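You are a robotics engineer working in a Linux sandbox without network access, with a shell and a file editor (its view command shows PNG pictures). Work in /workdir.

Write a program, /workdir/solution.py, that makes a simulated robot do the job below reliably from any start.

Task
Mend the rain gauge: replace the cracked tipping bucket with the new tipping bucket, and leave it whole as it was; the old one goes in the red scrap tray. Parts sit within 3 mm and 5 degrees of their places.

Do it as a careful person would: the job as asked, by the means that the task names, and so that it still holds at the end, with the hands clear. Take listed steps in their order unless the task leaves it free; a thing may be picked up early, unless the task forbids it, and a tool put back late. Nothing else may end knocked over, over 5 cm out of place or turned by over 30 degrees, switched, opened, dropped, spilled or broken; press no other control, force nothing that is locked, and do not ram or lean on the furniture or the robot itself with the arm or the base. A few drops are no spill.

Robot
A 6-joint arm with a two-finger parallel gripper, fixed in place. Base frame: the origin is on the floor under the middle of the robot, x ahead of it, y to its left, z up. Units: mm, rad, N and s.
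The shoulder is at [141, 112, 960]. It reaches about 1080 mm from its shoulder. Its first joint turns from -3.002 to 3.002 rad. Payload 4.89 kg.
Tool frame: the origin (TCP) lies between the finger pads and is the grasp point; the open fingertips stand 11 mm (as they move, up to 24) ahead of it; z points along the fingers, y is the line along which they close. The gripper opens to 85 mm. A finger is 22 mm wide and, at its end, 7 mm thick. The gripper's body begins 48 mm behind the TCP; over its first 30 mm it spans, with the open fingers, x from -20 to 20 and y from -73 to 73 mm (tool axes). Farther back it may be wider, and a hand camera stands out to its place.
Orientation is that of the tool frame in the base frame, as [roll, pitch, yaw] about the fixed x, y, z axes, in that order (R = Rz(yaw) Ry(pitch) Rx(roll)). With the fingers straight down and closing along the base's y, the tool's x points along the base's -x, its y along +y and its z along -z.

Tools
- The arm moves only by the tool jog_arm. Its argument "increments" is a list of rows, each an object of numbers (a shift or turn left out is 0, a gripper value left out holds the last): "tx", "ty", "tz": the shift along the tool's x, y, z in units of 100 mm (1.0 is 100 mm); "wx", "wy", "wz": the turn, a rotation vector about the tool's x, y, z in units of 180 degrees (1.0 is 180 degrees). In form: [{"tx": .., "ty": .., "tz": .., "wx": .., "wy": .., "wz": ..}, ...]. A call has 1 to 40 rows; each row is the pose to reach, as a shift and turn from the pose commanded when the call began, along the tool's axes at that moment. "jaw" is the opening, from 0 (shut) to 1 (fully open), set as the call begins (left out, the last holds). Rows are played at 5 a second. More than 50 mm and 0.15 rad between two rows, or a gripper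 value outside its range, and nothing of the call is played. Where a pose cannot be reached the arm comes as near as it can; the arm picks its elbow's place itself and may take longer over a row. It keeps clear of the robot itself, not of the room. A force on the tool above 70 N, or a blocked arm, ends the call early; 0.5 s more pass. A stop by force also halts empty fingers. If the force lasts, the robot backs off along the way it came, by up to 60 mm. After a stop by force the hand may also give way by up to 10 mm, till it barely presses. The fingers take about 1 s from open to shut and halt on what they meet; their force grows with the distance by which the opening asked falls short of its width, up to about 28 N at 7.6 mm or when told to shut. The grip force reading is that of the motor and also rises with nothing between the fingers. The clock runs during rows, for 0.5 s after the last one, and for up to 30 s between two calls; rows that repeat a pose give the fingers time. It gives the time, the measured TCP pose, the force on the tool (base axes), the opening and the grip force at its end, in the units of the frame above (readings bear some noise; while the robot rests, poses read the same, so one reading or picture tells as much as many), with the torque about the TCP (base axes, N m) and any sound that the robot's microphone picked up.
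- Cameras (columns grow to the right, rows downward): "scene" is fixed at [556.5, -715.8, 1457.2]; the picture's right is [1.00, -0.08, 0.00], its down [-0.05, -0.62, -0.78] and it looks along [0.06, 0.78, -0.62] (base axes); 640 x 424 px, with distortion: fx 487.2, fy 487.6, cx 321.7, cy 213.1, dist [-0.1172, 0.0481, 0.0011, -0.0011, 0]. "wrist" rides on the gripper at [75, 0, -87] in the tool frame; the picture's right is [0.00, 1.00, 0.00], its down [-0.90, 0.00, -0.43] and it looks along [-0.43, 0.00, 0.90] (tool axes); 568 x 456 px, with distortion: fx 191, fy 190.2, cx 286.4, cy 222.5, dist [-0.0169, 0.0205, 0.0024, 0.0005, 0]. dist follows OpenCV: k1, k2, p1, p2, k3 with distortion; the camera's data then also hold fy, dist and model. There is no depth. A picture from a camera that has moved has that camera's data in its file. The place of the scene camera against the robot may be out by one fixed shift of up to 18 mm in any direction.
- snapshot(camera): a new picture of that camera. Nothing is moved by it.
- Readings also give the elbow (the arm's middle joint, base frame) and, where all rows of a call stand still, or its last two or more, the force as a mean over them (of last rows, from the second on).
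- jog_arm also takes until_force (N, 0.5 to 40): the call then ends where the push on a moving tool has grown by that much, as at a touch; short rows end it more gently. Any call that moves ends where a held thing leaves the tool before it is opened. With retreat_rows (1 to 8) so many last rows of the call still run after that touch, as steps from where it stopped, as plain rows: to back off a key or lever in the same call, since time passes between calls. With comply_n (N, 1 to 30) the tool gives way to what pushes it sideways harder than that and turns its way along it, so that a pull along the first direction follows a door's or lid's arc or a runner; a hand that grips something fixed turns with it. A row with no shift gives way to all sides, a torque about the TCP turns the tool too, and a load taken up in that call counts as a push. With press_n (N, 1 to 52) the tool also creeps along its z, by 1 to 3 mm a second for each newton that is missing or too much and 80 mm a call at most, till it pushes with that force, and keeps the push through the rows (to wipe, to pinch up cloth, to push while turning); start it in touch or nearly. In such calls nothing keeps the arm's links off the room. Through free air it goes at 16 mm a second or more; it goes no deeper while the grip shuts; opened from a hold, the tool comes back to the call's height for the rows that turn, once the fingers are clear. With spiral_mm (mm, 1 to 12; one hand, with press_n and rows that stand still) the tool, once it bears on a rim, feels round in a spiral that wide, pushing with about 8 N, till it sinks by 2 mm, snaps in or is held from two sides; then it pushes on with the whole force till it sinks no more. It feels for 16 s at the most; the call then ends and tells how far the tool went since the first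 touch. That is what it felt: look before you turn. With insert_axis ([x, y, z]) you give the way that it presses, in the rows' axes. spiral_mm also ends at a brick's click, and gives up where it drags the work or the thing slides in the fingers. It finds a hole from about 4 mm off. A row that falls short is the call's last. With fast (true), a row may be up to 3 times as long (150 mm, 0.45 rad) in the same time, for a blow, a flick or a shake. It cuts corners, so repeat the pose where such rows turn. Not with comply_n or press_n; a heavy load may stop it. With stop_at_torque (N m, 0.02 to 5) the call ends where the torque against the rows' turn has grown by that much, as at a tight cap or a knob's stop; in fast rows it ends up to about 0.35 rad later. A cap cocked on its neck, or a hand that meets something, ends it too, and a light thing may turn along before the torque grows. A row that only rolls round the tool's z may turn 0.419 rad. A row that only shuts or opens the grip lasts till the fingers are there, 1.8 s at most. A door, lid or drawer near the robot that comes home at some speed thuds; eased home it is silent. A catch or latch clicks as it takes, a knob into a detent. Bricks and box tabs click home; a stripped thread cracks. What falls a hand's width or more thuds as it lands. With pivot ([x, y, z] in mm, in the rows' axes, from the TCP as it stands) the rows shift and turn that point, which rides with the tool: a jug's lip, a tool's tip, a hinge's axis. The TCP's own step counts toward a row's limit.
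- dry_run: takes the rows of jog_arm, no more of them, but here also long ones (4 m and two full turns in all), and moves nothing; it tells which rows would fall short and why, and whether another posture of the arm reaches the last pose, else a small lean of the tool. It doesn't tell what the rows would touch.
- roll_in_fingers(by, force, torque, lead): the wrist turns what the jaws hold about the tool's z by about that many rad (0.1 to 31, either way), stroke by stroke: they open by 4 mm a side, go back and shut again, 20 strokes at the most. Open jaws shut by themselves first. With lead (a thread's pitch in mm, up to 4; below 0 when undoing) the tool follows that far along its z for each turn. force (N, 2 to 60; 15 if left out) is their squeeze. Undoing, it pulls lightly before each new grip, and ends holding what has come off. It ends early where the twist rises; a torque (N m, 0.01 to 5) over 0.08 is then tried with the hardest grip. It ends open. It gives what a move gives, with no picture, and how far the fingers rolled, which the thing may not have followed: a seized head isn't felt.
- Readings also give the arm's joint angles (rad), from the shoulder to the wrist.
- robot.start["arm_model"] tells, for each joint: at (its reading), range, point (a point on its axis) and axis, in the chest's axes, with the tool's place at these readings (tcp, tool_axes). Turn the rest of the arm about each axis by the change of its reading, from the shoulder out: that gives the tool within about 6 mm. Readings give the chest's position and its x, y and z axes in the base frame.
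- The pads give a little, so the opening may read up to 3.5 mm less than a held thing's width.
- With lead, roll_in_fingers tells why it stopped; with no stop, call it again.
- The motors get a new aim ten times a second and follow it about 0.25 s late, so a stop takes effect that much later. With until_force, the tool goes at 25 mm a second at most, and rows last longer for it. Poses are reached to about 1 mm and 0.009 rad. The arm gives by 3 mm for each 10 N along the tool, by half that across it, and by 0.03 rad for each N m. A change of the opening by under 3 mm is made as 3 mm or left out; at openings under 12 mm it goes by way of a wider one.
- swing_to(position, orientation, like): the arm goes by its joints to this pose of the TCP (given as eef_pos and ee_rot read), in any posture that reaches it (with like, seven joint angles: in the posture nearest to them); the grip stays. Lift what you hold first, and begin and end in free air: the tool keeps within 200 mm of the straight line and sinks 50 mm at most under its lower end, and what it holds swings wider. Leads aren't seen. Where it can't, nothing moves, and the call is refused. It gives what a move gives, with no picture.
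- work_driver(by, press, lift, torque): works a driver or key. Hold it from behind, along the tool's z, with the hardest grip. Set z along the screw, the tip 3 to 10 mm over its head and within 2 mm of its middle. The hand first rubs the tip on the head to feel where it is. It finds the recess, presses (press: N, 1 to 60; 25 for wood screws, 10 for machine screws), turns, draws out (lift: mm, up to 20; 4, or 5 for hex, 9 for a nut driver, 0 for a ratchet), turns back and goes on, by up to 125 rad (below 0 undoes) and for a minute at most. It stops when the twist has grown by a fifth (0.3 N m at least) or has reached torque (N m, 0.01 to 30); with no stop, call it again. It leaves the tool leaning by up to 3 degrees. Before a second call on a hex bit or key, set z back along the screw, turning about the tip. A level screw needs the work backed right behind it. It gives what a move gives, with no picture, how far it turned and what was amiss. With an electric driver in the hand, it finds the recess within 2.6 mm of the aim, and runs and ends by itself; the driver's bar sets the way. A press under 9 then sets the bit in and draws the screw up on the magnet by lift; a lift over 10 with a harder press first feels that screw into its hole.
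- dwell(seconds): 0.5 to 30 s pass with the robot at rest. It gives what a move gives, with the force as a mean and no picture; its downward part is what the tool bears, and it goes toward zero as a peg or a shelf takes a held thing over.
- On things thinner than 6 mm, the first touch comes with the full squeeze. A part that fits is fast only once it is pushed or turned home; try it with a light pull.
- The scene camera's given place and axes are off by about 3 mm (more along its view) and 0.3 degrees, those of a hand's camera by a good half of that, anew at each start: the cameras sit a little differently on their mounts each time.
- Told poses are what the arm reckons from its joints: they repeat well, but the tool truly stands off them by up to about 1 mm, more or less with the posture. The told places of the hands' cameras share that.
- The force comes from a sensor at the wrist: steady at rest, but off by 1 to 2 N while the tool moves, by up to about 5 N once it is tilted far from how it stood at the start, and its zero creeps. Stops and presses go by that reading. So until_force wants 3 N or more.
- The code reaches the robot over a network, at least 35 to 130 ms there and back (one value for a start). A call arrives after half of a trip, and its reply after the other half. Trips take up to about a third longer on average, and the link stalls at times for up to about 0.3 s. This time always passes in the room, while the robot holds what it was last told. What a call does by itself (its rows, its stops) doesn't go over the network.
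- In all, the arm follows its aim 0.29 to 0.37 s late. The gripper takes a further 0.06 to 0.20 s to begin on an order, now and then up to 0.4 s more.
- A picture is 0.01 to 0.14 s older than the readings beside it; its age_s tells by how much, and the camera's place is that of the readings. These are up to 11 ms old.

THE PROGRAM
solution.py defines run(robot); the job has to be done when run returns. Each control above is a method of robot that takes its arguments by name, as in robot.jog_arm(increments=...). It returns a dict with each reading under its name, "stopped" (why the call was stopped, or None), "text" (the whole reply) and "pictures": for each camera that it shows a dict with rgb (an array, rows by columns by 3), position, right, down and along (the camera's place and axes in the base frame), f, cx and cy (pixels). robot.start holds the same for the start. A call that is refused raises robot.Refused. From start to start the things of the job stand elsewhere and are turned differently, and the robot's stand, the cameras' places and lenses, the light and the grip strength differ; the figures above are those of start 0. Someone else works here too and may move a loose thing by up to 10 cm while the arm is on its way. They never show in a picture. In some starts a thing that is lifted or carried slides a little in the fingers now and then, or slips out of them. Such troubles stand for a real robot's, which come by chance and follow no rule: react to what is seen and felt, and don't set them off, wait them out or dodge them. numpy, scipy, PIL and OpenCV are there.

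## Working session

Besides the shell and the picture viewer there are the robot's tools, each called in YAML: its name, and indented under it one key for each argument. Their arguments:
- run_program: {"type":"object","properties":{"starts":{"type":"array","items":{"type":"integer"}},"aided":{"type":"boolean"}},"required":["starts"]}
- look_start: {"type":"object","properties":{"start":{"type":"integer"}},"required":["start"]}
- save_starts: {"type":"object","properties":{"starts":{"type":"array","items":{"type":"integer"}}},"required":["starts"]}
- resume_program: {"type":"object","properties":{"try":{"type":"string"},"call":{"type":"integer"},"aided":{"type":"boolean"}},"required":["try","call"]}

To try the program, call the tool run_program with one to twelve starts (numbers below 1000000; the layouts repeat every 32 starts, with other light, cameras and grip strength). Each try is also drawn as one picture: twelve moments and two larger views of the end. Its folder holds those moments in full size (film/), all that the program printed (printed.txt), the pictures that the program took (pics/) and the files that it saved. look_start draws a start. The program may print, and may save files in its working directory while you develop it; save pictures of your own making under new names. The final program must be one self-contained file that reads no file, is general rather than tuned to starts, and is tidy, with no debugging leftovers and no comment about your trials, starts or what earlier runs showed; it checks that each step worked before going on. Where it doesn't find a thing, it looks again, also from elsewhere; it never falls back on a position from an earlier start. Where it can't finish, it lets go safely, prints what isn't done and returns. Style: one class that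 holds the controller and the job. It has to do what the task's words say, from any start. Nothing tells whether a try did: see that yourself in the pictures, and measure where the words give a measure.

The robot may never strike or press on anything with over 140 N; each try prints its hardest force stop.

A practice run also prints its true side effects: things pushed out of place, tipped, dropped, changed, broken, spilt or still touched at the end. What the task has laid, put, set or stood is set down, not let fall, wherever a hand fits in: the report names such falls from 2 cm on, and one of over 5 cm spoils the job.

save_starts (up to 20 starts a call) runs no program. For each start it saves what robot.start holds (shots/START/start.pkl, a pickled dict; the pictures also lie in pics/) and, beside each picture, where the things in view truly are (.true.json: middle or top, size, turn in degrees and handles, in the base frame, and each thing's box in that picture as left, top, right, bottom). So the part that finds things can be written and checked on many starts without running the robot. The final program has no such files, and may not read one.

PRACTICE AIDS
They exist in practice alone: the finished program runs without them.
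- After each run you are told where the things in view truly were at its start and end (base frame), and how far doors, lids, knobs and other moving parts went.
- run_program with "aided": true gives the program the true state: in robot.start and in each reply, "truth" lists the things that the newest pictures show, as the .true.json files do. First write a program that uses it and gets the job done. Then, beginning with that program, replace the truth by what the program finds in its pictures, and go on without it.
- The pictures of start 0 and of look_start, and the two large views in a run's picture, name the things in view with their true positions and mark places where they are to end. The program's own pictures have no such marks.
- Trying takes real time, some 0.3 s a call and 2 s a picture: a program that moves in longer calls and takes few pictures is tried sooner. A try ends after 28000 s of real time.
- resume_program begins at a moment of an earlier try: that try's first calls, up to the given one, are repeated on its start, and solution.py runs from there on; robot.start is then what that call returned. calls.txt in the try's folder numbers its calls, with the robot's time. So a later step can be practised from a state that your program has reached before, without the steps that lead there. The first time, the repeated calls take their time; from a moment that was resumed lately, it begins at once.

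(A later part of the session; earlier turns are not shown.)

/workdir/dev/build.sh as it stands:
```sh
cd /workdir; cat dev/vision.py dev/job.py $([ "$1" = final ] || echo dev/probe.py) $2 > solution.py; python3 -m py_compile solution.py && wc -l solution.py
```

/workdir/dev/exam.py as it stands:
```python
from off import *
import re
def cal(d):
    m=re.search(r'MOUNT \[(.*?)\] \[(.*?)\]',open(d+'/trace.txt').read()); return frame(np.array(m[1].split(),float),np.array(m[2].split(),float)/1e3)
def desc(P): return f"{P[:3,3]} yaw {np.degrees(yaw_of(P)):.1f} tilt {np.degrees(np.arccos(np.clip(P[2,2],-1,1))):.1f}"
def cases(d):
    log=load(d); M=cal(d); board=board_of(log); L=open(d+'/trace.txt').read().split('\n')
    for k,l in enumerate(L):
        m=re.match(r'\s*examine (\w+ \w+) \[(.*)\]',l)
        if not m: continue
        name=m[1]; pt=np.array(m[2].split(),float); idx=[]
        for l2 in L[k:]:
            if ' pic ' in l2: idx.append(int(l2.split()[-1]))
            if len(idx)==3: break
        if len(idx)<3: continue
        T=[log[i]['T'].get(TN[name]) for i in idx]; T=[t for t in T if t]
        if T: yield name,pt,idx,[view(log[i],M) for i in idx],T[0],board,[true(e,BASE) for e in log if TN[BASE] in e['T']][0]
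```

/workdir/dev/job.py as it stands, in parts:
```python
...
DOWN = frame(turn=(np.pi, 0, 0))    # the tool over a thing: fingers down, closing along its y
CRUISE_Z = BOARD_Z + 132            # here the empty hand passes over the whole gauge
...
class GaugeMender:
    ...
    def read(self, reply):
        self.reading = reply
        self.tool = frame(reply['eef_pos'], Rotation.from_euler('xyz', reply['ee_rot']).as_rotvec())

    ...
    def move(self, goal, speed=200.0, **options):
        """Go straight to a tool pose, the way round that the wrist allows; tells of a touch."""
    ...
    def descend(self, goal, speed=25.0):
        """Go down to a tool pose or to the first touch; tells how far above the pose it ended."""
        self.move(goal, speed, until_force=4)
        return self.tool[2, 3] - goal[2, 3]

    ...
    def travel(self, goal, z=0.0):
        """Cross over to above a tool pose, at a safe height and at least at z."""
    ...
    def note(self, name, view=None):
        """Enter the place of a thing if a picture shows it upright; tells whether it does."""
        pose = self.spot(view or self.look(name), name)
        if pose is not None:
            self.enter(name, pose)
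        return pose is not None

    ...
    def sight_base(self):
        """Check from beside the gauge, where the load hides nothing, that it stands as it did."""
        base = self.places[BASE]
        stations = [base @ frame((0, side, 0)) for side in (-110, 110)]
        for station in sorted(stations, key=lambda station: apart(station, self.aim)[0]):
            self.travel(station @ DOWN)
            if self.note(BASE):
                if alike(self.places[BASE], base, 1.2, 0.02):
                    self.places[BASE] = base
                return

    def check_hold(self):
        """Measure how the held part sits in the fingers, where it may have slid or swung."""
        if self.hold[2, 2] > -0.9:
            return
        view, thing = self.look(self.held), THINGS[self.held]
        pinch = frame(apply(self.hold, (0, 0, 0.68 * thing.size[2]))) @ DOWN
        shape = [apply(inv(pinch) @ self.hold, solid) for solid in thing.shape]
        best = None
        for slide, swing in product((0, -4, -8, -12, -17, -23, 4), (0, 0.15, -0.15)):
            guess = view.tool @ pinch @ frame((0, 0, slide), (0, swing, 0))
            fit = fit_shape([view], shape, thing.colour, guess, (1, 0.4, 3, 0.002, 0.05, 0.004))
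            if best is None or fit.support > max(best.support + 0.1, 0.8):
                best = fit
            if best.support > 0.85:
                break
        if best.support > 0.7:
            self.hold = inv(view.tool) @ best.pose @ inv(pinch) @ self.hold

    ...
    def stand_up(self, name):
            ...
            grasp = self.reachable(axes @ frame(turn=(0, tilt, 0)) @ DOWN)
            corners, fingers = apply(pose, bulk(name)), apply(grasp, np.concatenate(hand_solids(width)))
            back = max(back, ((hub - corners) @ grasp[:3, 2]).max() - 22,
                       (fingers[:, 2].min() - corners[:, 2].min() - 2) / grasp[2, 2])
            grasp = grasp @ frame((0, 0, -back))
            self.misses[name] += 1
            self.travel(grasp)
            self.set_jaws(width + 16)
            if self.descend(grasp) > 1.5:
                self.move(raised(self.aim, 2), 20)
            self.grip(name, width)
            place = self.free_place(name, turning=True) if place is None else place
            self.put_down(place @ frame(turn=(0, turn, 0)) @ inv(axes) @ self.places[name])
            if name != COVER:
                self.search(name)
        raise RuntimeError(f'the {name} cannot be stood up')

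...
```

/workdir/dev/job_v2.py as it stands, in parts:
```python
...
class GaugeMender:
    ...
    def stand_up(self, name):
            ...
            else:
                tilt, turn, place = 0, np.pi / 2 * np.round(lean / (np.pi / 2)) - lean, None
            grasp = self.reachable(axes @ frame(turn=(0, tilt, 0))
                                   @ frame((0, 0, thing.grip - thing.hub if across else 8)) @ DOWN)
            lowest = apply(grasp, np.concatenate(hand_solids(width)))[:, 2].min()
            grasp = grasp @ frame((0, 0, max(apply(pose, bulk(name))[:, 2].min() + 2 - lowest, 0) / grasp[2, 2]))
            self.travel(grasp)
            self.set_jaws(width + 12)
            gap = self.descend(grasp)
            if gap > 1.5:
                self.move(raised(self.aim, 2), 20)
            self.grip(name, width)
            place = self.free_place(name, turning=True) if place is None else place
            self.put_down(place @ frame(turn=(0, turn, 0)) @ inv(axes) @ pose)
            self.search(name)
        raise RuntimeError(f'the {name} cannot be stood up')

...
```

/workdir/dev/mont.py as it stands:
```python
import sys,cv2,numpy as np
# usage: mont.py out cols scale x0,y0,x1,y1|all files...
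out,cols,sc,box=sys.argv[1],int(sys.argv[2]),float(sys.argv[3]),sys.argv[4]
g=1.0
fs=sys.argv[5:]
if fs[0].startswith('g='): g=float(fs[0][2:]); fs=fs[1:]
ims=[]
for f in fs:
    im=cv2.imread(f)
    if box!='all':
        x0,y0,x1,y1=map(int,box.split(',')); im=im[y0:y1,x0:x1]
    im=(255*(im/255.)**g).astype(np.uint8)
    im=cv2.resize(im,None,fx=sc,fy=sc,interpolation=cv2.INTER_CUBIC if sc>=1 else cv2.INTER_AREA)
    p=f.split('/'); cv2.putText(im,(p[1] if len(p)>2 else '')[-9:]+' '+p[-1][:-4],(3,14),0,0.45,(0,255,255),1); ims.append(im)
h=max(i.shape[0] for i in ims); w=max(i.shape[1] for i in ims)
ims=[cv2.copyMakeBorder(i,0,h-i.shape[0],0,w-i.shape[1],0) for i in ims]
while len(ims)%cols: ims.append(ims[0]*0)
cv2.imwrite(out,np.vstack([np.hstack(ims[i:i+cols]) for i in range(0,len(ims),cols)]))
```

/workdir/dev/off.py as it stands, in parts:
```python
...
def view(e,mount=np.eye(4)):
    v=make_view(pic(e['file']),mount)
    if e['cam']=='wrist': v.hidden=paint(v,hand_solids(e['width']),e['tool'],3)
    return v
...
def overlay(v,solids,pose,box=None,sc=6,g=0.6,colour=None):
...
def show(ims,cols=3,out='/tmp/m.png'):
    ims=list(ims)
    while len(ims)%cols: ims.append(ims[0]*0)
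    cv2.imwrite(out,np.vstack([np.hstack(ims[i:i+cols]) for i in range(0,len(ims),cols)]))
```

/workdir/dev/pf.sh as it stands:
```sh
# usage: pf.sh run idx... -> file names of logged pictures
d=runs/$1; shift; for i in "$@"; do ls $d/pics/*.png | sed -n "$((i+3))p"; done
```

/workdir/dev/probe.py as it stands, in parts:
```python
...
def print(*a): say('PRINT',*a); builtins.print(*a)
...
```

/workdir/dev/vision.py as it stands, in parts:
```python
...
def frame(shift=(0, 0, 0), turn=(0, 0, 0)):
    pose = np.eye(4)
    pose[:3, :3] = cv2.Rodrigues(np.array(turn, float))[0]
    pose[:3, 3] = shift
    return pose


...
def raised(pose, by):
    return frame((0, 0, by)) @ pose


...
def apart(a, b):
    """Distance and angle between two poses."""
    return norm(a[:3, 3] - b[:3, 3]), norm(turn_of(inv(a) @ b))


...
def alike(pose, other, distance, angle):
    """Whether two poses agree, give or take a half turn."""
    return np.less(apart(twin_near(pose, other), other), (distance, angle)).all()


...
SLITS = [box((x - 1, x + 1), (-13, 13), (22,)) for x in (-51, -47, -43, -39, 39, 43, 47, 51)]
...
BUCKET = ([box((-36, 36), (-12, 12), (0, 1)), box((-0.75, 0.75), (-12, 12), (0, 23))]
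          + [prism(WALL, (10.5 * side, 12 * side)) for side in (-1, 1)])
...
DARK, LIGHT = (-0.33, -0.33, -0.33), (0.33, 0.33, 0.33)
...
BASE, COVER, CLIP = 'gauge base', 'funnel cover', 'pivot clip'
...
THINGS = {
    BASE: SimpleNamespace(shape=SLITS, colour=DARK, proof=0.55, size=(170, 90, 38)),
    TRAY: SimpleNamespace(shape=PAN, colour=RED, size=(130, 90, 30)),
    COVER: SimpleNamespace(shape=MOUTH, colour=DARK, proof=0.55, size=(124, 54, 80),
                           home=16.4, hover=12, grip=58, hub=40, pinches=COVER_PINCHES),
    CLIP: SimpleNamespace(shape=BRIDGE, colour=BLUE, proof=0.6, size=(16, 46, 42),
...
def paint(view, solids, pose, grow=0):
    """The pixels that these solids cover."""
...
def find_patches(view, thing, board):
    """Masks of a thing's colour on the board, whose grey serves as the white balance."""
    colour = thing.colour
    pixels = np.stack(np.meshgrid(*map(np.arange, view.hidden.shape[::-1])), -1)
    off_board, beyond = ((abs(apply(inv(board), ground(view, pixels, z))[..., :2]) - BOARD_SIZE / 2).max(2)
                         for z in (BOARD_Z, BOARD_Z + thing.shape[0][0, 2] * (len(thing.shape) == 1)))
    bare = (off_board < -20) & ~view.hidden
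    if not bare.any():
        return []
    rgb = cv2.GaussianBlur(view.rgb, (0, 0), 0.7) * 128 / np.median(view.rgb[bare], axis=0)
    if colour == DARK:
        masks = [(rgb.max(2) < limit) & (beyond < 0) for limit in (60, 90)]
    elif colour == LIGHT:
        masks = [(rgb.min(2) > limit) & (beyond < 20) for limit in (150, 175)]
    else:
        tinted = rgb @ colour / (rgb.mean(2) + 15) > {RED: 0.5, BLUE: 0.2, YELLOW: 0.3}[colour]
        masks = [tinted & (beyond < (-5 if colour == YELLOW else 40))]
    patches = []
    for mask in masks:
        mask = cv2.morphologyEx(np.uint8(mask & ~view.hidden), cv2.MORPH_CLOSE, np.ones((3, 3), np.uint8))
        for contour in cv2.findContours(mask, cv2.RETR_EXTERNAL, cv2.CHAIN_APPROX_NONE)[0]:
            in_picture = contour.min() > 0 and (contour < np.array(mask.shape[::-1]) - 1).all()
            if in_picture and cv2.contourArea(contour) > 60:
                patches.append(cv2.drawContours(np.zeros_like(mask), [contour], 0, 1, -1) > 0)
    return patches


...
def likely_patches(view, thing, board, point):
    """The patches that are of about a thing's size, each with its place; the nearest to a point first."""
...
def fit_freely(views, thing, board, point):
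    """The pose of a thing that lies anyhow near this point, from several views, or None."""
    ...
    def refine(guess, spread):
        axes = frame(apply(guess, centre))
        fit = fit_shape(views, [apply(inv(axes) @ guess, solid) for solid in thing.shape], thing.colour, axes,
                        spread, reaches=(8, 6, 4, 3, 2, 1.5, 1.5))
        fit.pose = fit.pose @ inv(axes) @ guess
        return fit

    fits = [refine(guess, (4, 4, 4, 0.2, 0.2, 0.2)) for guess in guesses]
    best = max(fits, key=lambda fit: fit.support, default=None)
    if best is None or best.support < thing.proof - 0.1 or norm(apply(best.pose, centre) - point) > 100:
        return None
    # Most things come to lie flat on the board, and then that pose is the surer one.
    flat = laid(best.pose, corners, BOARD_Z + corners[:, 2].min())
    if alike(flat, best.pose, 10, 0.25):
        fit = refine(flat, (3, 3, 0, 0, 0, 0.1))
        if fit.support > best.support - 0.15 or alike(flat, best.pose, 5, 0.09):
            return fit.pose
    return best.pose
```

```bash
cd /workdir; sed -n '150,400p' runs/023_start69/trace.txt | grep -v -E '^\s*#[0-9]+ t=.*[0-9]  $' | cut -c1-200 | head -120;  sed -n '556,700p' runs/023_start69/trace.txt | grep -v -E '^\s*#[0-9]+ t=.*[0-9]  $' | grep -v -E ' fit|pic' | cut -c1-200 | head -60
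```

```text
    let_go 742.0
  #71 pic 20
    fit 0.97 <488.1,465.9,738.0 y89.3 t0.0>
    fit 0.97 <488.2,464.6,742.0 y89.2 t0.0>
    fit 0.97 <488.1,464.7,742.0 y-90.8 t0.0>
  SPOT cracked bucket <488.1,465.9,738.0 y89.3 t0.0> TRUE [488.0, 465.0, 753.0] z[742.0, 765.0] y-90.0 t0
  find scrap tray
    #73 pic 21
    SPOT scrap tray <487.8,464.2,738.0 y90.0 t0.0> TRUE [488.0, 465.0, 753.0] z[738.0, 768.0] y-90.0 t0
put_in new bucket pivot clip
  pick new bucket
    find new bucket
      #75 pic 22
        fit 0.98 <376.9,475.5,738.0 y86.0 t0.0>
        fit 0.98 <376.9,475.5,738.0 y-93.9 t0.0>
      SPOT new bucket <376.9,475.5,738.0 y86.0 t0.0> TRUE [377.0, 476.0, 749.0] z[738.0, 761.0] y-94.0 t0
    GAP -0.2
    #78 pic 23
      fit 0.87 <376.8,475.5,738.0 y86.0 t0.0>
      fit 0.87 <376.8,475.5,738.0 y86.0 t0.0>
      fit 0.05 <374.0,464.7,738.0 y38.8 t0.0>
      fit 0.05 <374.0,464.7,738.0 y38.8 t0.0>
      fit 0.87 <376.8,475.5,738.0 y-94.0 t0.0>
    SPOT new bucket <376.8,475.5,738.0 y86.0 t0.0> TRUE [377.0, 476.0, 749.0] z[738.0, 761.0] y-94.0 t0
    grip new bucket 24
  DROP 4 new bucket f=0.80 tilt=-0.08 <377.5,629.9,831.3 y-94.0 t4.3v> rel base [37.72  2.5  93.3 ]
PRINT Trouble: test drop.
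recover
  search new bucket
    #88 pic 24
    examine new bucket [376.11 649.85 750.7 ]
      #90 pic 25
      #92 pic 26
      #94 pic 27
        fit 0.92 <375.5,622.6,769.2 y-0.7 t8.2>
        fit 0.92 <375.5,622.5,769.2 y-2.2 t26.7>
        fit 0.92 <375.5,622.7,769.3 y-1.4 t18.9>
        fit 0.69 <374.2,622.8,768.4 y-0.0 t14.0>
        fit 0.29 <375.6,624.6,766.6 y0.1 t7.6>
        fit 0.21 <375.2,624.1,771.4 y0.9 t5.3>
        fit 0.70 <376.5,622.6,768.7 y-2.5 t32.1>
        fit 0.48 <373.5,624.2,771.6 y4.1 t11.6>
        fit 0.52 <377.3,621.8,772.3 y2.1 t4.5>
        fit 0.28 <375.5,622.1,770.1 y-0.1 t9.9>
        fit 0.13 <374.2,621.7,767.1 y3.1 t1.4>
        fit 0.34 <374.6,621.7,768.0 y6.5 t9.5>
    EXAMINED new bucket True <375.5,623.5,761.6 y-90.7 t6.8> TRUE [375.0, 623.0, 773.0] z[757.0, 789.0] y-91.0 t7
  GAP -0.1
  grip new bucket 24
  put_down <321.6,422.4,730.0 y134.3 t0.0>
    #101 pic 28
      fit 0.84 <375.0,622.1,815.5 y-90.7 t0.0>
      fit 0.75 <375.0,621.5,814.9 y-90.7 t6.4>
      fit 0.51 <375.3,622.8,818.7 y-90.7 t4.8>
      fit 0.84 <375.0,622.4,814.3 y-90.7 t0.5>
      fit 0.52 <375.4,622.1,810.0 y-90.7 t6.7>
      fit 0.64 <375.0,623.0,813.9 y-90.7 t7.7>
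      fit 0.84 <375.0,622.6,812.9 y-90.7 t1.8>
      fit 0.46 <375.4,622.0,808.3 y-90.6 t8.7>
      fit 0.47 <375.0,622.0,808.4 y-90.7 t8.6>
      fit 0.61 <375.3,623.0,810.4 y-90.7 t4.4>
      fit 0.46 <375.5,621.9,806.8 y-90.6 t10.5>
      fit 0.23 <375.3,622.0,803.8 y-90.7 t8.4>
      fit 0.25 <375.6,621.9,799.5 y-90.7 t0.0>
      fit 0.44 <375.5,621.9,804.8 y-90.6 t12.7>
      fit 0.27 <375.5,621.0,796.8 y-90.7 t8.7>
      fit 0.03 <375.4,622.0,792.7 y-90.7 t0.0>
      fit 0.03 <375.3,622.0,792.4 y-90.7 t8.9>
      fit 0.25 <375.4,621.5,790.8 y-90.7 t9.9>
      fit 0.84 <375.0,621.8,816.8 y-90.7 t0.7>
      fit 0.64 <375.0,621.9,820.2 y-90.7 t9.2>
      fit 0.50 <375.5,622.2,820.6 y-90.7 t6.1>
    HOLD new bucket [-1.23  0.04 35.54] [ 0.05 -6.29  0.04] <375.1,623.7,799.9 y-90.7 t6.5> TRUE [375.0, 623.0, 811.0] z[796.0, 827.0] y-91.0 t7
    #103 pic 29
      fit 1.00 <321.8,422.2,815.8 y134.3 t6.2>
    HOLD new bucket [-1.27  0.04 35.61] [ 0.05 -6.47  0.03] <322.2,422.7,800.1 y134.3 t0.1> TRUE [322.0, 423.0, 812.0] z[801.0, 824.0] y134.0 t0
    GAP -0.2 foot [249.26 -38.16 -14.22]
    #105 t=216.2 <324.0,420.5,773.1 y134.3 t6.6v> e=[ 0.55  0.11 11.58] F=[-0.9, -0.4, 0.2] w=23.9 g=28.8 STOP 
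    GAP 11.6 foot [248.61 -37.51 -30.42]
    let_go 738.0
  search new bucket
    #113 pic 30
    examine new bucket [318.28 426.51 750.7 ]
      #115 pic 31
      #117 pic 32
      #119 pic 33
        fit 0.96 <322.1,422.1,745.0 y-0.8 t14.0>
        fit 0.23 <321.6,420.5,737.0 y-0.5 t0.9>
        fit 0.96 <322.0,422.1,744.9 y-0.8 t15.3>
        fit 0.41 <320.5,420.6,743.0 y-0.6 t11.3>
        fit 0.95 <322.1,422.0,744.9 y-0.6 t14.8>
        fit 0.33 <320.7,422.4,736.5 y-0.5 t21.1>
        fit 0.95 <322.1,422.1,745.0 y-0.6 t28.7>
        fit 0.18 <321.3,420.4,738.6 y-1.3 t20.5>
        fit 0.93 <322.1,422.1,745.1 y-0.7 t43.2>
        fit 0.20 <322.6,422.0,733.6 y-1.1 t27.0>
        fit 0.96 <322.1,422.0,744.9 y-0.6 t30.0>
        fit 0.96 <322.0,422.2,744.9 y-1.0 t29.4>
        fit 0.94 <322.0,422.1,745.7 y0.0 t0.0>
    EXAMINED new bucket True <322.0,422.1,738.0 y134.3 t0.0> TRUE [322.0, 423.0, 749.0] z[738.0, 761.0] y134.0 t0
put_in new bucket pivot clip
  pick new bucket
    find new bucket
      #121 pic 34
        fit 0.95 <321.7,422.2,738.0 y134.1 t0.0>
        fit 0.95 <321.7,422.2,738.0 y134.1 t0.0>
        fit 0.96 <321.6,422.2,738.0 y134.0 t0.0>
        fit 0.96 <321.6,422.2,738.0 y134.0 t0.0>
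        fit 0.95 <321.7,422.2,738.0 y134.1 t0.0>
      SPOT new bucket <321.6,422.2,738.0 y134.0 t0.0> TRUE [322.0, 423.0, 749.0] z[738.0, 761.0] y134.0 t0
    GAP 0.2
    #124 pic 35
      fit 0.78 <321.9,421.9,738.0 y134.3 t0.0>
      fit 0.78 <321.9,421.9,738.0 y134.3 t0.0>
      fit 0.78 <321.9,421.9,738.0 y134.3 t0.0>
    SPOT new bucket <321.9,421.9,738.0 y134.3 t0.0> TRUE [322.0, 423.0, 749.0] z[738.0, 761.0] y134.0 t0
    grip new bucket 24
  install
    sight_base
      #128 pic 36
PRINT Trouble: the pivot clip does not go into its seat.
recover
  put_down <321.6,407.4,738.0 y-94.3 t0.0>
    HOLD pivot clip [ 0.28  0.08 31.6 ] [ 0.03 -0.39 -0.12] <371.6,579.5,810.9 y-94.3 t0.2> TRUE [372.0, 580.0, 832.0] z[811.0, 853.0] y-94.0 t0
    HOLD pivot clip [ 0.21  0.04 31.84] [ 0.03 -0.08 -0.13] <321.6,407.5,810.9 y-94.3 t0.1> TRUE [322.0, 408.0, 832.0] z[811.0, 853.0] y-94.0 t0
    GAP -0.6 foot [173.02 -37.15  -6.64]
    #246 t=446.4 <321.5,407.7,769.3 y-94.4 t0.2v> e=[-0.16  0.04 11.46] F=[-0.9, -0.3, 2.9] w=46.1 g=28.6 STOP 
    GAP 11.5 foot [173.55 -37.51 -22.54]
    let_go 738.0
  search pivot clip
    examine pivot clip [320.72 409.18 762.83]
    EXAMINED pivot clip True <321.1,406.8,738.0 y-94.5 t0.0> TRUE [321.0, 408.0, 759.0] z[738.0, 780.0] y-94.0 t0
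put_in new bucket pivot clip
    find new bucket
      SPOT new bucket <377.7,667.7,768.0 y85.5 t0.0> TRUE [378.0, 668.0, 779.0] z[768.0, 791.0] y-94.0 t0
    GAP 0.1
    SPOT new bucket <377.7,667.7,768.0 y85.8 t0.0> TRUE [378.0, 668.0, 779.0] z[768.0, 791.0] y-94.0 t0
    grip new bucket 24
  install
    sight_base
      HOLD new bucket [ 0.34  0.1  35.69] [-0.    0.43  0.02] <377.3,667.7,795.9 y-94.3 t0.5> TRUE [377.0, 668.0, 807.0] z[795.0, 819.0] y-94.0 t0
      SPOT gauge base <378.1,667.6,738.0 y-94.2 t0.0> TRUE [378.0, 669.0, 757.0] z[738.0, 776.0] y-94.0 t0
    HOLD new bucket [ 0.21  0.11 35.74] [-0.   -0.09  0.03] <267.8,676.5,796.0 y-94.3 t0.1> TRUE [268.0, 677.0, 808.0] z[796.0, 819.0] y-94.0 t0
    HOLD new bucket [ 0.25  0.12 35.53] [-0.    0.12  0.03] <377.8,667.8,796.3 y-94.3 t0.3> TRUE [378.0, 668.0, 808.0] z[796.0, 820.0] y-94.0 t1
    GAP 0.4 foot [-0.22  0.14 14.37]
    HOLD new bucket [ 0.23  0.13 35.67] [-0.    0.06  0.04] <377.9,668.0,782.2 y-94.3 t0.3> TRUE [377.0, 668.0, 794.0] z[782.0, 806.0] y-94.0 t1
    align <377.7,667.7,782.0 y-94.5 t0.0>
    GAP 0.2 foot [ 0.01 -0.02  0.23]
    let_go 768.0
    sits new bucket
    SITS new bucket True <377.7,667.7,776.0 y-94.5 t0.0> TRUE [377.0, 668.0, 779.0] z[767.0, 791.0] y-94.0 t1
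    find pivot clip
      SPOT pivot clip <321.1,406.9,738.0 y85.5 t0.0> TRUE [321.0, 408.0, 759.0] z[738.0, 780.0] y-94.0 t0
    GAP -0.3
    SPOT pivot clip <321.1,406.6,738.0 y85.6 t0.0> TRUE [321.0, 408.0, 759.0] z[738.0, 780.0] y-94.0 t0
    grip pivot clip 46
  install
    sight_base
      HOLD pivot clip [ 0.23  0.04 32.46] [-0.    0.42  0.01] <320.9,406.8,796.1 y-94.3 t0.2> TRUE [321.0, 408.0, 818.0] z[797.0, 839.0] y-94.0 t0
      SPOT gauge base <377.9,667.5,738.0 y-94.2 t0.0> TRUE [378.0, 669.0, 757.0] z[738.0, 776.0] y-94.0 t0
    HOLD pivot clip [ 0.07  0.05 32.52] [-0.01  0.32  0.01] <267.8,676.5,811.0 y-94.3 t0.1> TRUE [267.0, 677.0, 832.0] z[811.0, 853.0] y-94.0 t0
```

```bash
cd /workdir; sed -n '296,400p' runs/023_start69/trace.txt | grep -v -E '^\s*#[0-9]+ t=.*[0-9]  $' | cut -c1-200 | head -80
```

```text
        fit 0.96 <321.6,422.2,738.0 y134.0 t0.0>
        fit 0.96 <321.6,422.2,738.0 y134.0 t0.0>
        fit 0.95 <321.7,422.2,738.0 y134.1 t0.0>
      SPOT new bucket <321.6,422.2,738.0 y134.0 t0.0> TRUE [322.0, 423.0, 749.0] z[738.0, 761.0] y134.0 t0
    GAP 0.2
    #124 pic 35
      fit 0.78 <321.9,421.9,738.0 y134.3 t0.0>
      fit 0.78 <321.9,421.9,738.0 y134.3 t0.0>
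      fit 0.78 <321.9,421.9,738.0 y134.3 t0.0>
    SPOT new bucket <321.9,421.9,738.0 y134.3 t0.0> TRUE [322.0, 423.0, 749.0] z[738.0, 761.0] y134.0 t0
    grip new bucket 24
  install
    sight_base
      #128 pic 36
        fit 1.00 <322.0,422.0,811.5 y134.0 t0.4>
      HOLD new bucket [ 0.07  0.15 36.14] [-0.    0.17  0.05] <321.9,422.4,795.7 y134.0 t0.2> TRUE [322.0, 423.0, 808.0] z[796.0, 819.0] y134.0 t0
      #130 pic 37
        fit 1.00 <377.9,667.3,738.0 y-94.2 t0.0>
        fit 1.00 <377.9,667.3,738.0 y-94.2 t0.0>
      SPOT gauge base <377.9,667.3,738.0 y-94.2 t0.0> TRUE [378.0, 669.0, 757.0] z[738.0, 776.0] y-94.0 t0
    #131 pic 38
      fit 1.00 <267.6,676.0,811.2 y-94.2 t0.0>
    HOLD new bucket [ 0.01  0.17 36.23] [-0.    0.09  0.07] <267.9,676.1,795.4 y-94.3 t0.2> TRUE [267.0, 677.0, 807.0] z[796.0, 819.0] y-94.0 t0
    #133 pic 39
      fit 1.00 <377.9,667.7,811.4 y-94.2 t0.0>
    HOLD new bucket [ 0.05  0.19 36.19] [-0.    0.5   0.09] <378.3,667.5,795.9 y-94.3 t0.5> TRUE [378.0, 668.0, 807.0] z[796.0, 819.0] y-94.0 t0
    GAP 0.2 foot [-0.14  0.19 14.21]
    #135 pic 40
      fit 0.93 <377.9,668.1,797.8 y-94.2 t0.6>
    HOLD new bucket [-0.01  0.18 36.2 ] [-0.    0.24  0.09] <378.0,667.9,782.2 y-94.3 t0.3> TRUE [378.0, 668.0, 794.0] z[782.0, 805.0] y-94.0 t0
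    align <377.8,667.7,782.0 y-94.2 t0.0>
    GAP 0.2 foot [-0.26 -0.11  0.2 ]
    let_go 768.0
    sits new bucket
      #149 pic 41
        fit 0.95 <377.7,667.7,775.7 y-94.4 t0.4>
    SITS new bucket True <377.8,667.7,776.0 y-94.2 t0.0> TRUE [378.0, 668.0, 779.0] z[768.0, 791.0] y-94.0 t0
  pick pivot clip
    find pivot clip
      #151 pic 42
        fit 0.98 <291.5,827.2,738.0 y116.2 t0.0>
        fit 0.98 <291.5,827.2,738.0 y-63.7 t0.0>
      SPOT pivot clip <291.5,827.2,738.0 y116.2 t0.0> TRUE [291.0, 827.0, 759.0] z[738.0, 780.0] y-64.0 t0
    GAP -0.1
    #154 pic 43
      fit 0.97 <291.4,827.5,738.0 y116.0 t0.0>
      fit 0.97 <291.4,827.5,738.0 y-64.0 t0.0>
    SPOT pivot clip <291.4,827.5,738.0 y116.0 t0.0> TRUE [291.0, 827.0, 759.0] z[738.0, 780.0] y-64.0 t0
    grip pivot clip 46
  install
    sight_base
      #158 pic 44
        fit 0.99 <291.0,827.1,802.4 y-63.9 t0.5>
      HOLD pivot clip [ 0.23  0.01 31.9 ] [ 0.    0.04 -0.01] <291.4,827.1,774.0 y-63.9 t0.2> TRUE [291.0, 827.0, 795.0] z[774.0, 816.0] y-64.0 t0
      #160 pic 45
        fit 0.91 <371.5,577.7,738.0 y-94.2 t0.0>
        fit 0.88 <378.1,667.5,738.0 y-94.2 t0.0>
      SPOT gauge base <371.5,577.7,738.0 y-94.2 t0.0> TRUE [378.0, 669.0, 757.0] z[738.0, 776.0] y-94.0 t0
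    #162 pic 46
      fit 0.91 <267.7,675.8,839.9 y-94.0 t0.0>
    HOLD pivot clip [ 0.27  0.03 31.73] [ 0.01 -0.11 -0.03] <267.9,675.7,811.3 y-94.0 t0.0> TRUE [267.0, 676.0, 832.0] z[811.0, 853.0] y-94.0 t0
    #164 pic 47
      fit 0.89 <371.9,577.8,839.7 y-94.0 t0.0>
    HOLD pivot clip [ 0.06 -0.01 31.74] [ 0.01 -0.49 -0.05] <371.9,578.0,811.2 y-94.0 t0.4> TRUE [372.0, 578.0, 832.0] z[811.0, 853.0] y-94.0 t0
    GAP -0.3 foot [ 0.05  0.11 19.66]
    #166 pic 48
      fit 0.93 <371.5,577.7,808.7 y-94.0 t0.4>
    HOLD pivot clip [ 0.3   0.01 31.65] [ 0.01 -0.1  -0.06] <371.6,577.4,779.8 y-94.0 t0.1> TRUE [371.0, 578.0, 801.0] z[780.0, 822.0] y-94.0 t0
    align <371.5,577.7,780.0 y-94.2 t0.0>
    GAP 0.4 foot [-0.08  0.1   0.35]
    press_home 791.6 [-0.3 -0.1  0.1]
```

```bash
cd /workdir; python3 dev/mont.py /tmp/m.png 2 1.3 all $(sh dev/pf.sh 023_start69 37 45)
```

```text
(no output)
```

View /tmp/m.png

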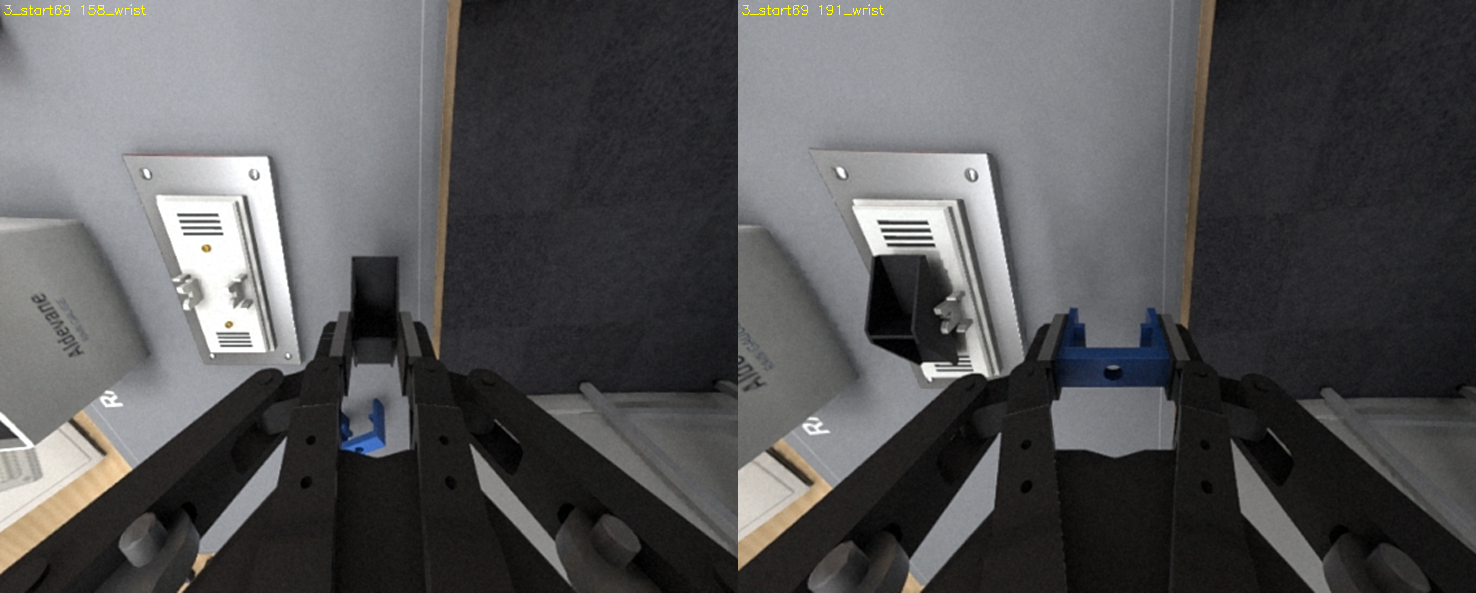

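```bash
cd /workdir; python3 - <<'E'
import re
v=open('dev/vision.py').read(); j=open('dev/job.py').read()
def rep(s,a,b):
    assert s.count(a)==1,(a,s.count(a)); return s.replace(a,b)
v=rep(v,"masks = [(rgb.max(2) < limit) & (beyond < 0) for limit in (60, 90)]",
        "masks = [(rgb.max(2) < limit) & (np.ptp(rgb, axis=2) < 20) & (beyond < 0) for limit in (60, 90)]")
j=rep(j,"""        best = max(fits, key=lambda fit: fit.support, default=None)
        return best.pose if best and best.support > thing.proof else None
""","""        # Of fits that are about as good, the one that needs no move is the likeliest.
        best = max((fit for fit in fits if fit.support > thing.proof), default=None,
                   key=lambda fit: fit.support + 0.2 * (last is not None and alike(fit.pose, last, 6, 0.15)))
        return best and best.pose
""")
j=rep(j,'''        """Check from beside the gauge, where the load hides nothing, that it stands as it did."""
        base = self.places[BASE]
        stations = [base @ frame((0, side, 0)) for side in (-110, 110)]
        for station in sorted(stations, key=lambda station: apart(station, self.aim)[0]):
            self.travel(station @ DOWN)
            if self.note(BASE):
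                if alike(self.places[BASE], base, 1.2, 0.02):
                    self.places[BASE] = base
                return
''','''        """Look at the gauge from either side, where the load hides nothing, until its place is confirmed."""
        nearer = np.copysign(110, (inv(self.places[BASE]) @ self.aim)[1, 3])
        for side in (nearer, -nearer) * 2:
            base = self.places[BASE]
            self.travel(base @ frame((0, side, 0)) @ DOWN, CRUISE_Z)
            if self.note(BASE) and alike(self.places[BASE], base, 1.2, 0.02):
                self.places[BASE] = base
                return
''')
j=rep(j,"""        if self.hold[2, 2] > -0.9:
            return
""","""        if self.hold[2, 2] > -0.9 or abs(self.hold[0, 3]) > 15:
            return    # only a part that hangs upright, held near its middle, shows enough of itself
""")
j=rep(j,"""            if self.descend(grasp) > 1.5:
                self.move(raised(self.aim, 2), 20)
""","""            gap = self.descend(grasp)
            if gap > 12:
                raise RuntimeError(f'the way to the {name} is blocked')
            if gap > 1.5:
                self.move(raised(self.aim, 2), 20)
""")
open('dev/vision.py','w').write(v); open('dev/job.py','w').write(j)
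E
sh dev/build.sh final; grep -v -E '  fit|pic [0-9]' runs/023_start63/trace.txt | awk '/DROP/{f=1} f' | grep -v -E '^\s*#[0-9]+ t=.*[0-9]  $' | cut -c1-200 | head -50
```

```text
1158 solution.py
  DROP 4 new bucket f=0.87 tilt=-0.18 <748.0,-464.6,831.8 y-134.3 t10.1v> rel base [21.64  6.07 93.8 ]
PRINT Trouble: test drop.
recover
  search new bucket
    examine new bucket [ 747.03 -454.59  750.7 ]
    EXAMINED new bucket True <733.2,-469.3,784.8 y45.7 t22.6v> TRUE [730.0, -473.0, 774.0] z[758.0, 789.0] y44.0 t7
  GAP -0.2
  grip new bucket 24
PRINT Trouble: the fingers missed the new bucket.
recover
  search new bucket
    examine new bucket [ 744.53 -475.1   750.7 ]
    EXAMINED new bucket True <737.5,-476.6,764.0 y-118.0 t12.9> TRUE [739.0, -478.0, 774.0] z[758.0, 789.0] y61.0 t7
  #139 t=359.3 <752.0,-462.1,796.4 y62.2 t12.5v> e=[-0.02 -0.12  5.  ] F=[0.9, -0.1, 0.2] w=40.5 g=0.1 STOP 
  GAP 5.0
  grip new bucket 24
    #142 t=366.3 <752.4,-462.3,812.7 y62.1 t12.6v> e=[ 0.38 -0.32  0.25] F=[1.0, -0.1, -0.6] w=0.0 g=15.0 STOP ['stopped in row 6: the held thing left the tool; the commanded pose is now the measured 
PRINT Trouble: the new bucket slipped out of the fingers.
recover
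  search new bucket
    examine new bucket [ 622.53 -399.64  750.7 ]
    EXAMINED new bucket False <739.4,-476.3,738.0 y-117.7 t0.0> TRUE [728.0, -480.0, 773.0] z[757.0, 789.0] y60.0 t7
    SPOT new bucket None TRUE [728.0, -480.0, 773.0] z[757.0, 789.0] y60.0 t7
    examine new bucket [ 743.01 -461.34  750.7 ]
    EXAMINED new bucket True <729.5,-475.8,784.4 y60.7 t26.4v> TRUE [728.0, -480.0, 773.0] z[757.0, 789.0] y60.0 t7
  GAP -0.1
  grip new bucket 24
PRINT Trouble: the fingers missed the new bucket.
recover
  search new bucket
    examine new bucket [ 628.97 -392.99  750.7 ]
    EXAMINED new bucket False <729.5,-475.8,784.4 y60.7 t26.4v> TRUE [728.0, -480.0, 773.0] z[757.0, 789.0] y60.0 t7
    examine new bucket [ 538.71 -597.03  750.7 ]
    EXAMINED new bucket True <524.9,-582.9,743.0 y90.0 t84.2> TRUE [728.0, -480.0, 773.0] z[757.0, 789.0] y60.0 t7
  #187 t=496.9 <533.7,-583.4,778.6 y-179.9 t0.5v> e=[ 0.8  -0.48 26.84] F=[-0.6, 0.3, 1.6] w=84.8 g=0.3 STOP 
  GAP 26.8
  grip new bucket 72
PRINT Trouble: the fingers missed the new bucket.
recover
  search new bucket
    examine new bucket [ 538.35 -576.34  750.7 ]
    EXAMINED new bucket True <529.3,-582.3,755.7 y89.0 t89.1> TRUE [728.0, -480.0, 773.0] z[757.0, 789.0] y60.0 t7
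  #204 t=542.2 <537.9,-582.8,778.5 y179.1 t0.4v> e=[ 0.58 -0.36 14.63] F=[-0.8, 1.0, 1.3] w=84.8 g=0.1 STOP 
  GAP 14.6
  grip new bucket 72
    #206 t=545.6 <538.4,-582.6,792.1 y179.1 t0.0v> e=[ 1.08 -0.16 11.54] F=[-0.8, 2.5, 5.9] w=18.4 g=2.9 STOP ['stopped in row 1: the held thing left the tool; the commanded pose is now the measured o
PRINT Trouble: stopped in row 1: the held thing left the tool; the commanded pose is now the measured one.
recover
  search new bucket
    examine new bucket [ 537.91 -577.93  750.7 ]
```

run_program:
  starts: [100,101,102,103,104,105]

```text
start 100: the program ran to its end; ended at 274 s after 164 calls; force stops 0; side effects: none; picture: runs/024_start100/film.png
truly, at the start (base frame, mm): rain gauge base middle [688.0, -614.0, 757.0], turned 178.0 degrees; new tipping bucket middle [417.0, -500.0, 749.0], turned 162.0 degrees; funnel cover middle [688.0, -614.0, 794.0], turned 178.0 degrees; scrap top [389.0, -594.0, 742.0], turned -180.0 degrees; red scrap tray middle [389.0, -594.0, 753.0], turned -180.0 degrees; blue plug middle [200.0, -574.0, 736.0], turned -90.0 degrees; red plug middle [172.0, -613.0, 736.0], turned -90.0 degrees; yellow plug middle [200.0, -652.0, 736.0], turned -90.0 degrees
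truly, at the end (base frame, mm): rain gauge base middle [687.0, -615.0, 757.0], turned 178.0 degrees; funnel cover middle [687.0, -615.0, 794.0], turned 178.0 degrees; cracked tipping bucket middle [391.0, -594.0, 753.0], turned -180.0 degrees; scrap top [389.0, -594.0, 742.0], turned -180.0 degrees; grey kit board middle [649.0, -503.0, 734.0], turned -180.0 degrees; leaflet middle [611.0, -805.0, 863.0], turned 177.0 degrees; red scrap tray middle [389.0, -594.0, 753.0], turned -180.0 degrees
The rain gauge is mended.

start 101: the program ran to its end; ended at 274 s after 163 calls; force stops 0; side effects: none; picture: runs/024_start101/film.png
truly, at the start (base frame, mm): rain gauge base middle [378.0, 668.0, 757.0], turned -94.0 degrees; new tipping bucket middle [377.0, 476.0, 749.0], turned -94.0 degrees; funnel cover middle [378.0, 668.0, 794.0], turned -94.0 degrees; scrap top [488.0, 465.0, 742.0], turned -90.0 degrees
truly, at the end (base frame, mm): rain gauge base middle [378.0, 668.0, 757.0], turned -94.0 degrees; funnel cover middle [378.0, 668.0, 794.0], turned -94.0 degrees; cracked tipping bucket middle [488.0, 466.0, 753.0], turned -90.0 degrees; scrap top [488.0, 465.0, 742.0], turned -90.0 degrees; grey kit board middle [398.0, 725.0, 734.0], turned -90.0 degrees; red scrap tray middle [488.0, 465.0, 753.0], turned -90.0 degrees; leaflet middle [706.0, 682.0, 863.0], turned -87.0 degrees
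The rain gauge is mended.

start 102: the program ran to its end; ended at 333 s after 184 calls; force stops 0; side effects: none; picture: runs/024_start102/film.png
truly, at the start (base frame, mm): rain gauge base middle [817.0, -400.0, 757.0], turned 132.0 degrees; new tipping bucket middle [673.0, -437.0, 749.0], turned -109.0 degrees; funnel cover middle [817.0, -400.0, 794.0], turned 132.0 degrees; scrap top [615.0, -538.0, 742.0], turned 180.0 degrees
truly, at the end (base frame, mm): rain gauge base middle [817.0, -400.0, 757.0], turned 132.0 degrees; funnel cover middle [817.0, -400.0, 794.0], turned 132.0 degrees; cracked tipping bucket middle [617.0, -537.0, 753.0], turned -180.0 degrees; scrap top [615.0, -538.0, 742.0], turned -180.0 degrees; grey kit board middle [875.0, -448.0, 734.0], turned 180.0 degrees; red scrap tray middle [615.0, -538.0, 753.0], turned -180.0 degrees; leaflet middle [843.0, -765.0, 863.0], turned 178.0 degrees
Trouble: the funnel cover slipped out of the fingers.
The rain gauge is mended.

start 103: the program ran to its end; ended at 462 s after 228 calls; force stops 0; side effects: none; picture: runs/024_start103/film.png
truly, at the start (base frame, mm): rain gauge base middle [355.0, 789.0, 757.0], turned -79.0 degrees; new tipping bucket middle [320.0, 568.0, 749.0], turned -9.0 degrees; funnel cover middle [355.0, 789.0, 794.0], turned -79.0 degrees; scrap top [486.0, 554.0, 742.0], turned -91.0 degrees; red scrap tray middle [486.0, 554.0, 753.0], turned -91.0 degrees
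truly, at the end (base frame, mm): rain gauge base middle [355.0, 789.0, 757.0], turned -79.0 degrees; funnel cover middle [355.0, 789.0, 794.0], turned -79.0 degrees; grey kit board middle [400.0, 816.0, 734.0], turned -91.0 degrees; red scrap tray middle [486.0, 554.0, 753.0], turned -91.0 degrees; leaflet middle [713.0, 806.0, 863.0], turned -89.0 degrees
Trouble: the pivot clip slipped out of the fingers.
The rain gauge is mended.

start 104: the program ran to its end; ended at 299 s after 165 calls; force stops 0; side effects: none; picture: runs/024_start104/film.png
truly, at the start (base frame, mm): rain gauge base middle [764.0, -440.0, 757.0], turned 165.0 degrees; new tipping bucket middle [458.0, -364.0, 749.0], turned -136.0 degrees; funnel cover middle [764.0, -440.0, 794.0], turned 165.0 degrees; scrap top [572.0, -548.0, 742.0], turned -92.0 degrees
truly, at the end (base frame, mm): rain gauge base middle [764.0, -440.0, 757.0], turned 165.0 degrees; funnel cover middle [764.0, -440.0, 794.0], turned 165.0 degrees; cracked tipping bucket middle [572.0, -550.0, 753.0], turned 90.0 degrees; scrap top [572.0, -548.0, 742.0], turned -92.0 degrees; grey kit board middle [708.0, -501.0, 734.0], turned 179.0 degrees; red scrap tray middle [572.0, -548.0, 753.0], turned -92.0 degrees; leaflet middle [652.0, -813.0, 863.0], turned 177.0 degrees
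The rain gauge is mended.

start 105: the program ran to its end; ended at 274 s after 165 calls; force stops 0; side effects: none; picture: runs/024_start105/film.png
truly, at the start (base frame, mm): rain gauge base middle [488.0, 624.0, 757.0], turned -85.0 degrees; new tipping bucket middle [298.0, 441.0, 749.0], turned 83.0 degrees; funnel cover middle [488.0, 624.0, 794.0], turned -85.0 degrees; scrap top [488.0, 415.0, 742.0], turned -90.0 degrees; red scrap tray middle [488.0, 415.0, 753.0], turned -90.0 degrees; grey kit board middle [398.0, 675.0, 734.0], turned -90.0 degrees; blue plug middle [474.0, 200.0, 736.0], turned 0.0 degrees; yellow plug middle [552.0, 200.0, 736.0], turned 0.0 degrees; red plug middle [513.0, 172.0, 736.0], turned 0.0 degrees; leaflet middle [708.0, 620.0, 863.0], turned -92.0 degrees; green plug middle [591.0, 170.0, 735.0], turned 0.0 degrees
truly, at the end (base frame, mm): rain gauge base middle [488.0, 624.0, 757.0], turned -85.0 degrees; funnel cover middle [488.0, 624.0, 794.0], turned -85.0 degrees; cracked tipping bucket middle [487.0, 417.0, 753.0], turned -90.0 degrees; scrap top [488.0, 415.0, 742.0], turned -90.0 degrees; grey kit board middle [398.0, 675.0, 734.0], turned -90.0 degrees; leaflet middle [708.0, 620.0, 863.0], turned -92.0 degrees; red scrap tray middle [488.0, 415.0, 753.0], turned -90.0 degrees
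The rain gauge is mended.
```

View /workdir/runs/024_start103/film.png

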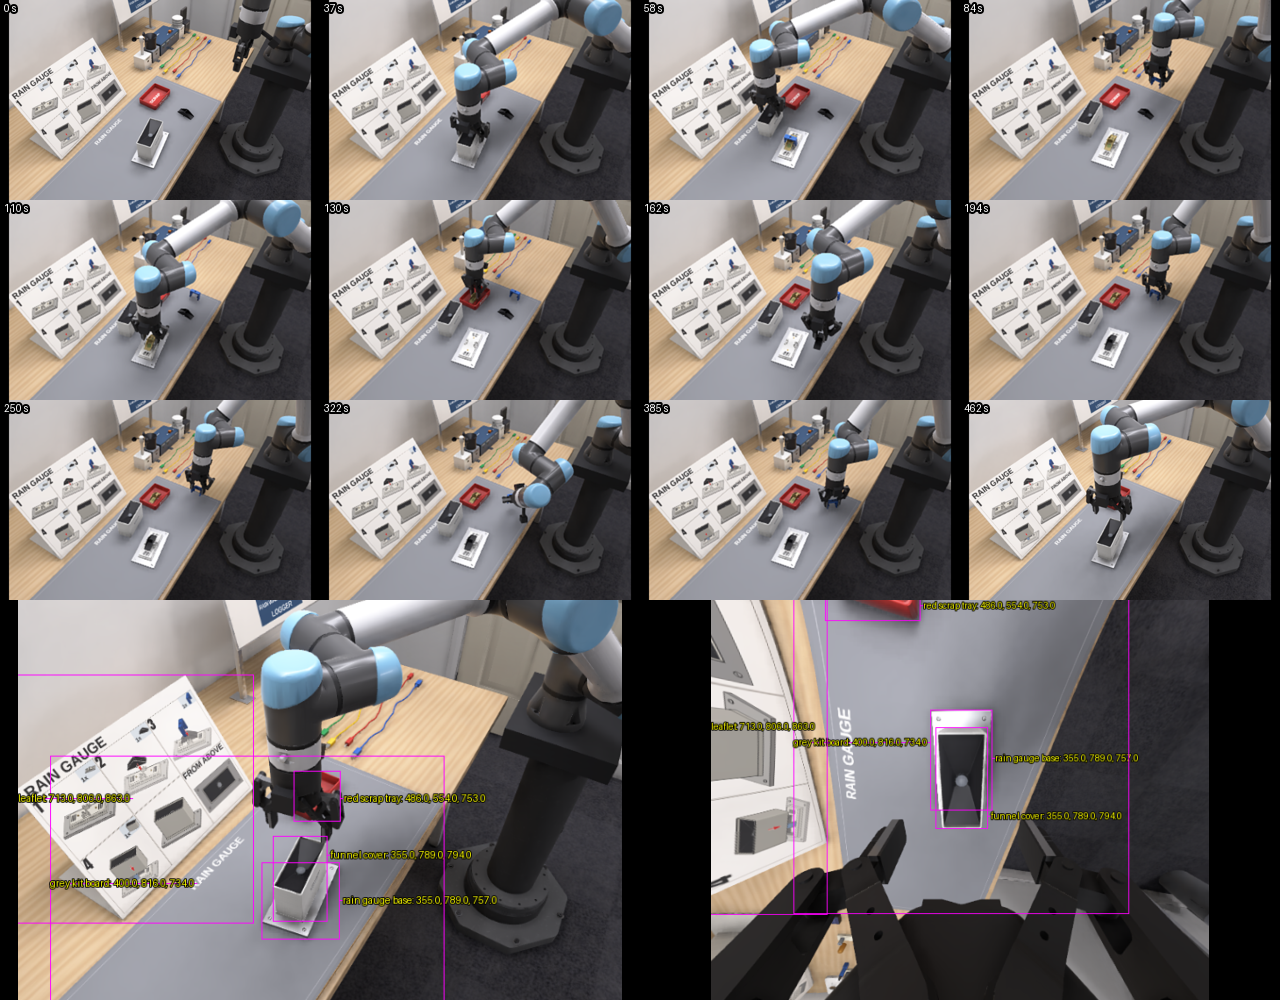

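```bash
cd /workdir; cp solution.py dev/solution_v6_final.py; ls runs/024_start103 runs/024_start103/film
```

```text
runs/024_start103:
calls.txt
film
film.png
pics
printed.txt
solution.py

runs/024_start103/film:
00_0s.png
01_37s.png
02_58s.png
03_84s.png
04_110s.png
05_130s.png
06_162s.png
07_194s.png
08_250s.png
09_322s.png
10_385s.png
11_462s.png
```

```bash
cd /workdir; cat > /tmp/x.py <<'E'
from exam import *
import vision
d='runs/023_start63'; ims=[]
F=[]; old=vision.fit_shape
def spy(*a,**k):
    r=old(*a,**k); F.append(r); return r
vision.fit_shape=spy
for k,(name,pt,idx,views,T,board,base) in enumerate(cases(d)):
    if k not in (0,1,3): continue
    for v in views: v.hidden|=paint(v,SLITS,base,2)
    F.clear(); P=fit_freely(views,THINGS[name],board,pt)
    print(k,idx,None if P is None else desc(P),T['centre'],T['yaw'],T['tilt'])
    for f in F: print('   ',round(f.support,2),desc(f.pose))
    for v in views:
        v2=SimpleNamespace(**vars(v)); v2.rgb=v.rgb.copy()
        for p,_ in likely_patches(v,THINGS[name],board,pt)[:1]:
            e=p&~(cv2.erode(p.view(np.uint8),np.ones((3,3)))>0); v2.rgb[e]=(0,120,255)
        ims.append(cv2.resize(overlay(v2,BUCKET,P,colour=DARK),(400,400)))
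show(ims)
E
PYTHONPATH=$PYTHONPATH:dev python3 /tmp/x.py
```

```text
0 [5, 6, 7] None [677.0, -599.0, 749.0] 34.0 0Traceback (most recent call last):
  File "/tmp/x.py", line 18, in <module>
    ims.append(cv2.resize(overlay(v2,BUCKET,P,colour=DARK),(400,400)))
                          ~~~~~~~^^^^^^^^^^^^^^^^^^^^^^^^^
  File "/workdir/dev/off.py", line 43, in overlay
    pts,n=outline(v,solids,pose); px=project(v,apply(pose,pts))
          ~~~~~~~^^^^^^^^^^^^^^^
  File "/workdir/dev/vision.py", line 295, in outline
    pixels = project(view, apply(pose, solid))
                           ~~~~~^^^^^^^^^^^^^
  File "/workdir/dev/vision.py", line 40, in apply
    return np.asarray(points) @ pose[:3, :3].T + pose[:3, 3]
                                ~~~~^^^^^^^^
TypeError: 'NoneType' object is not subscriptable
```

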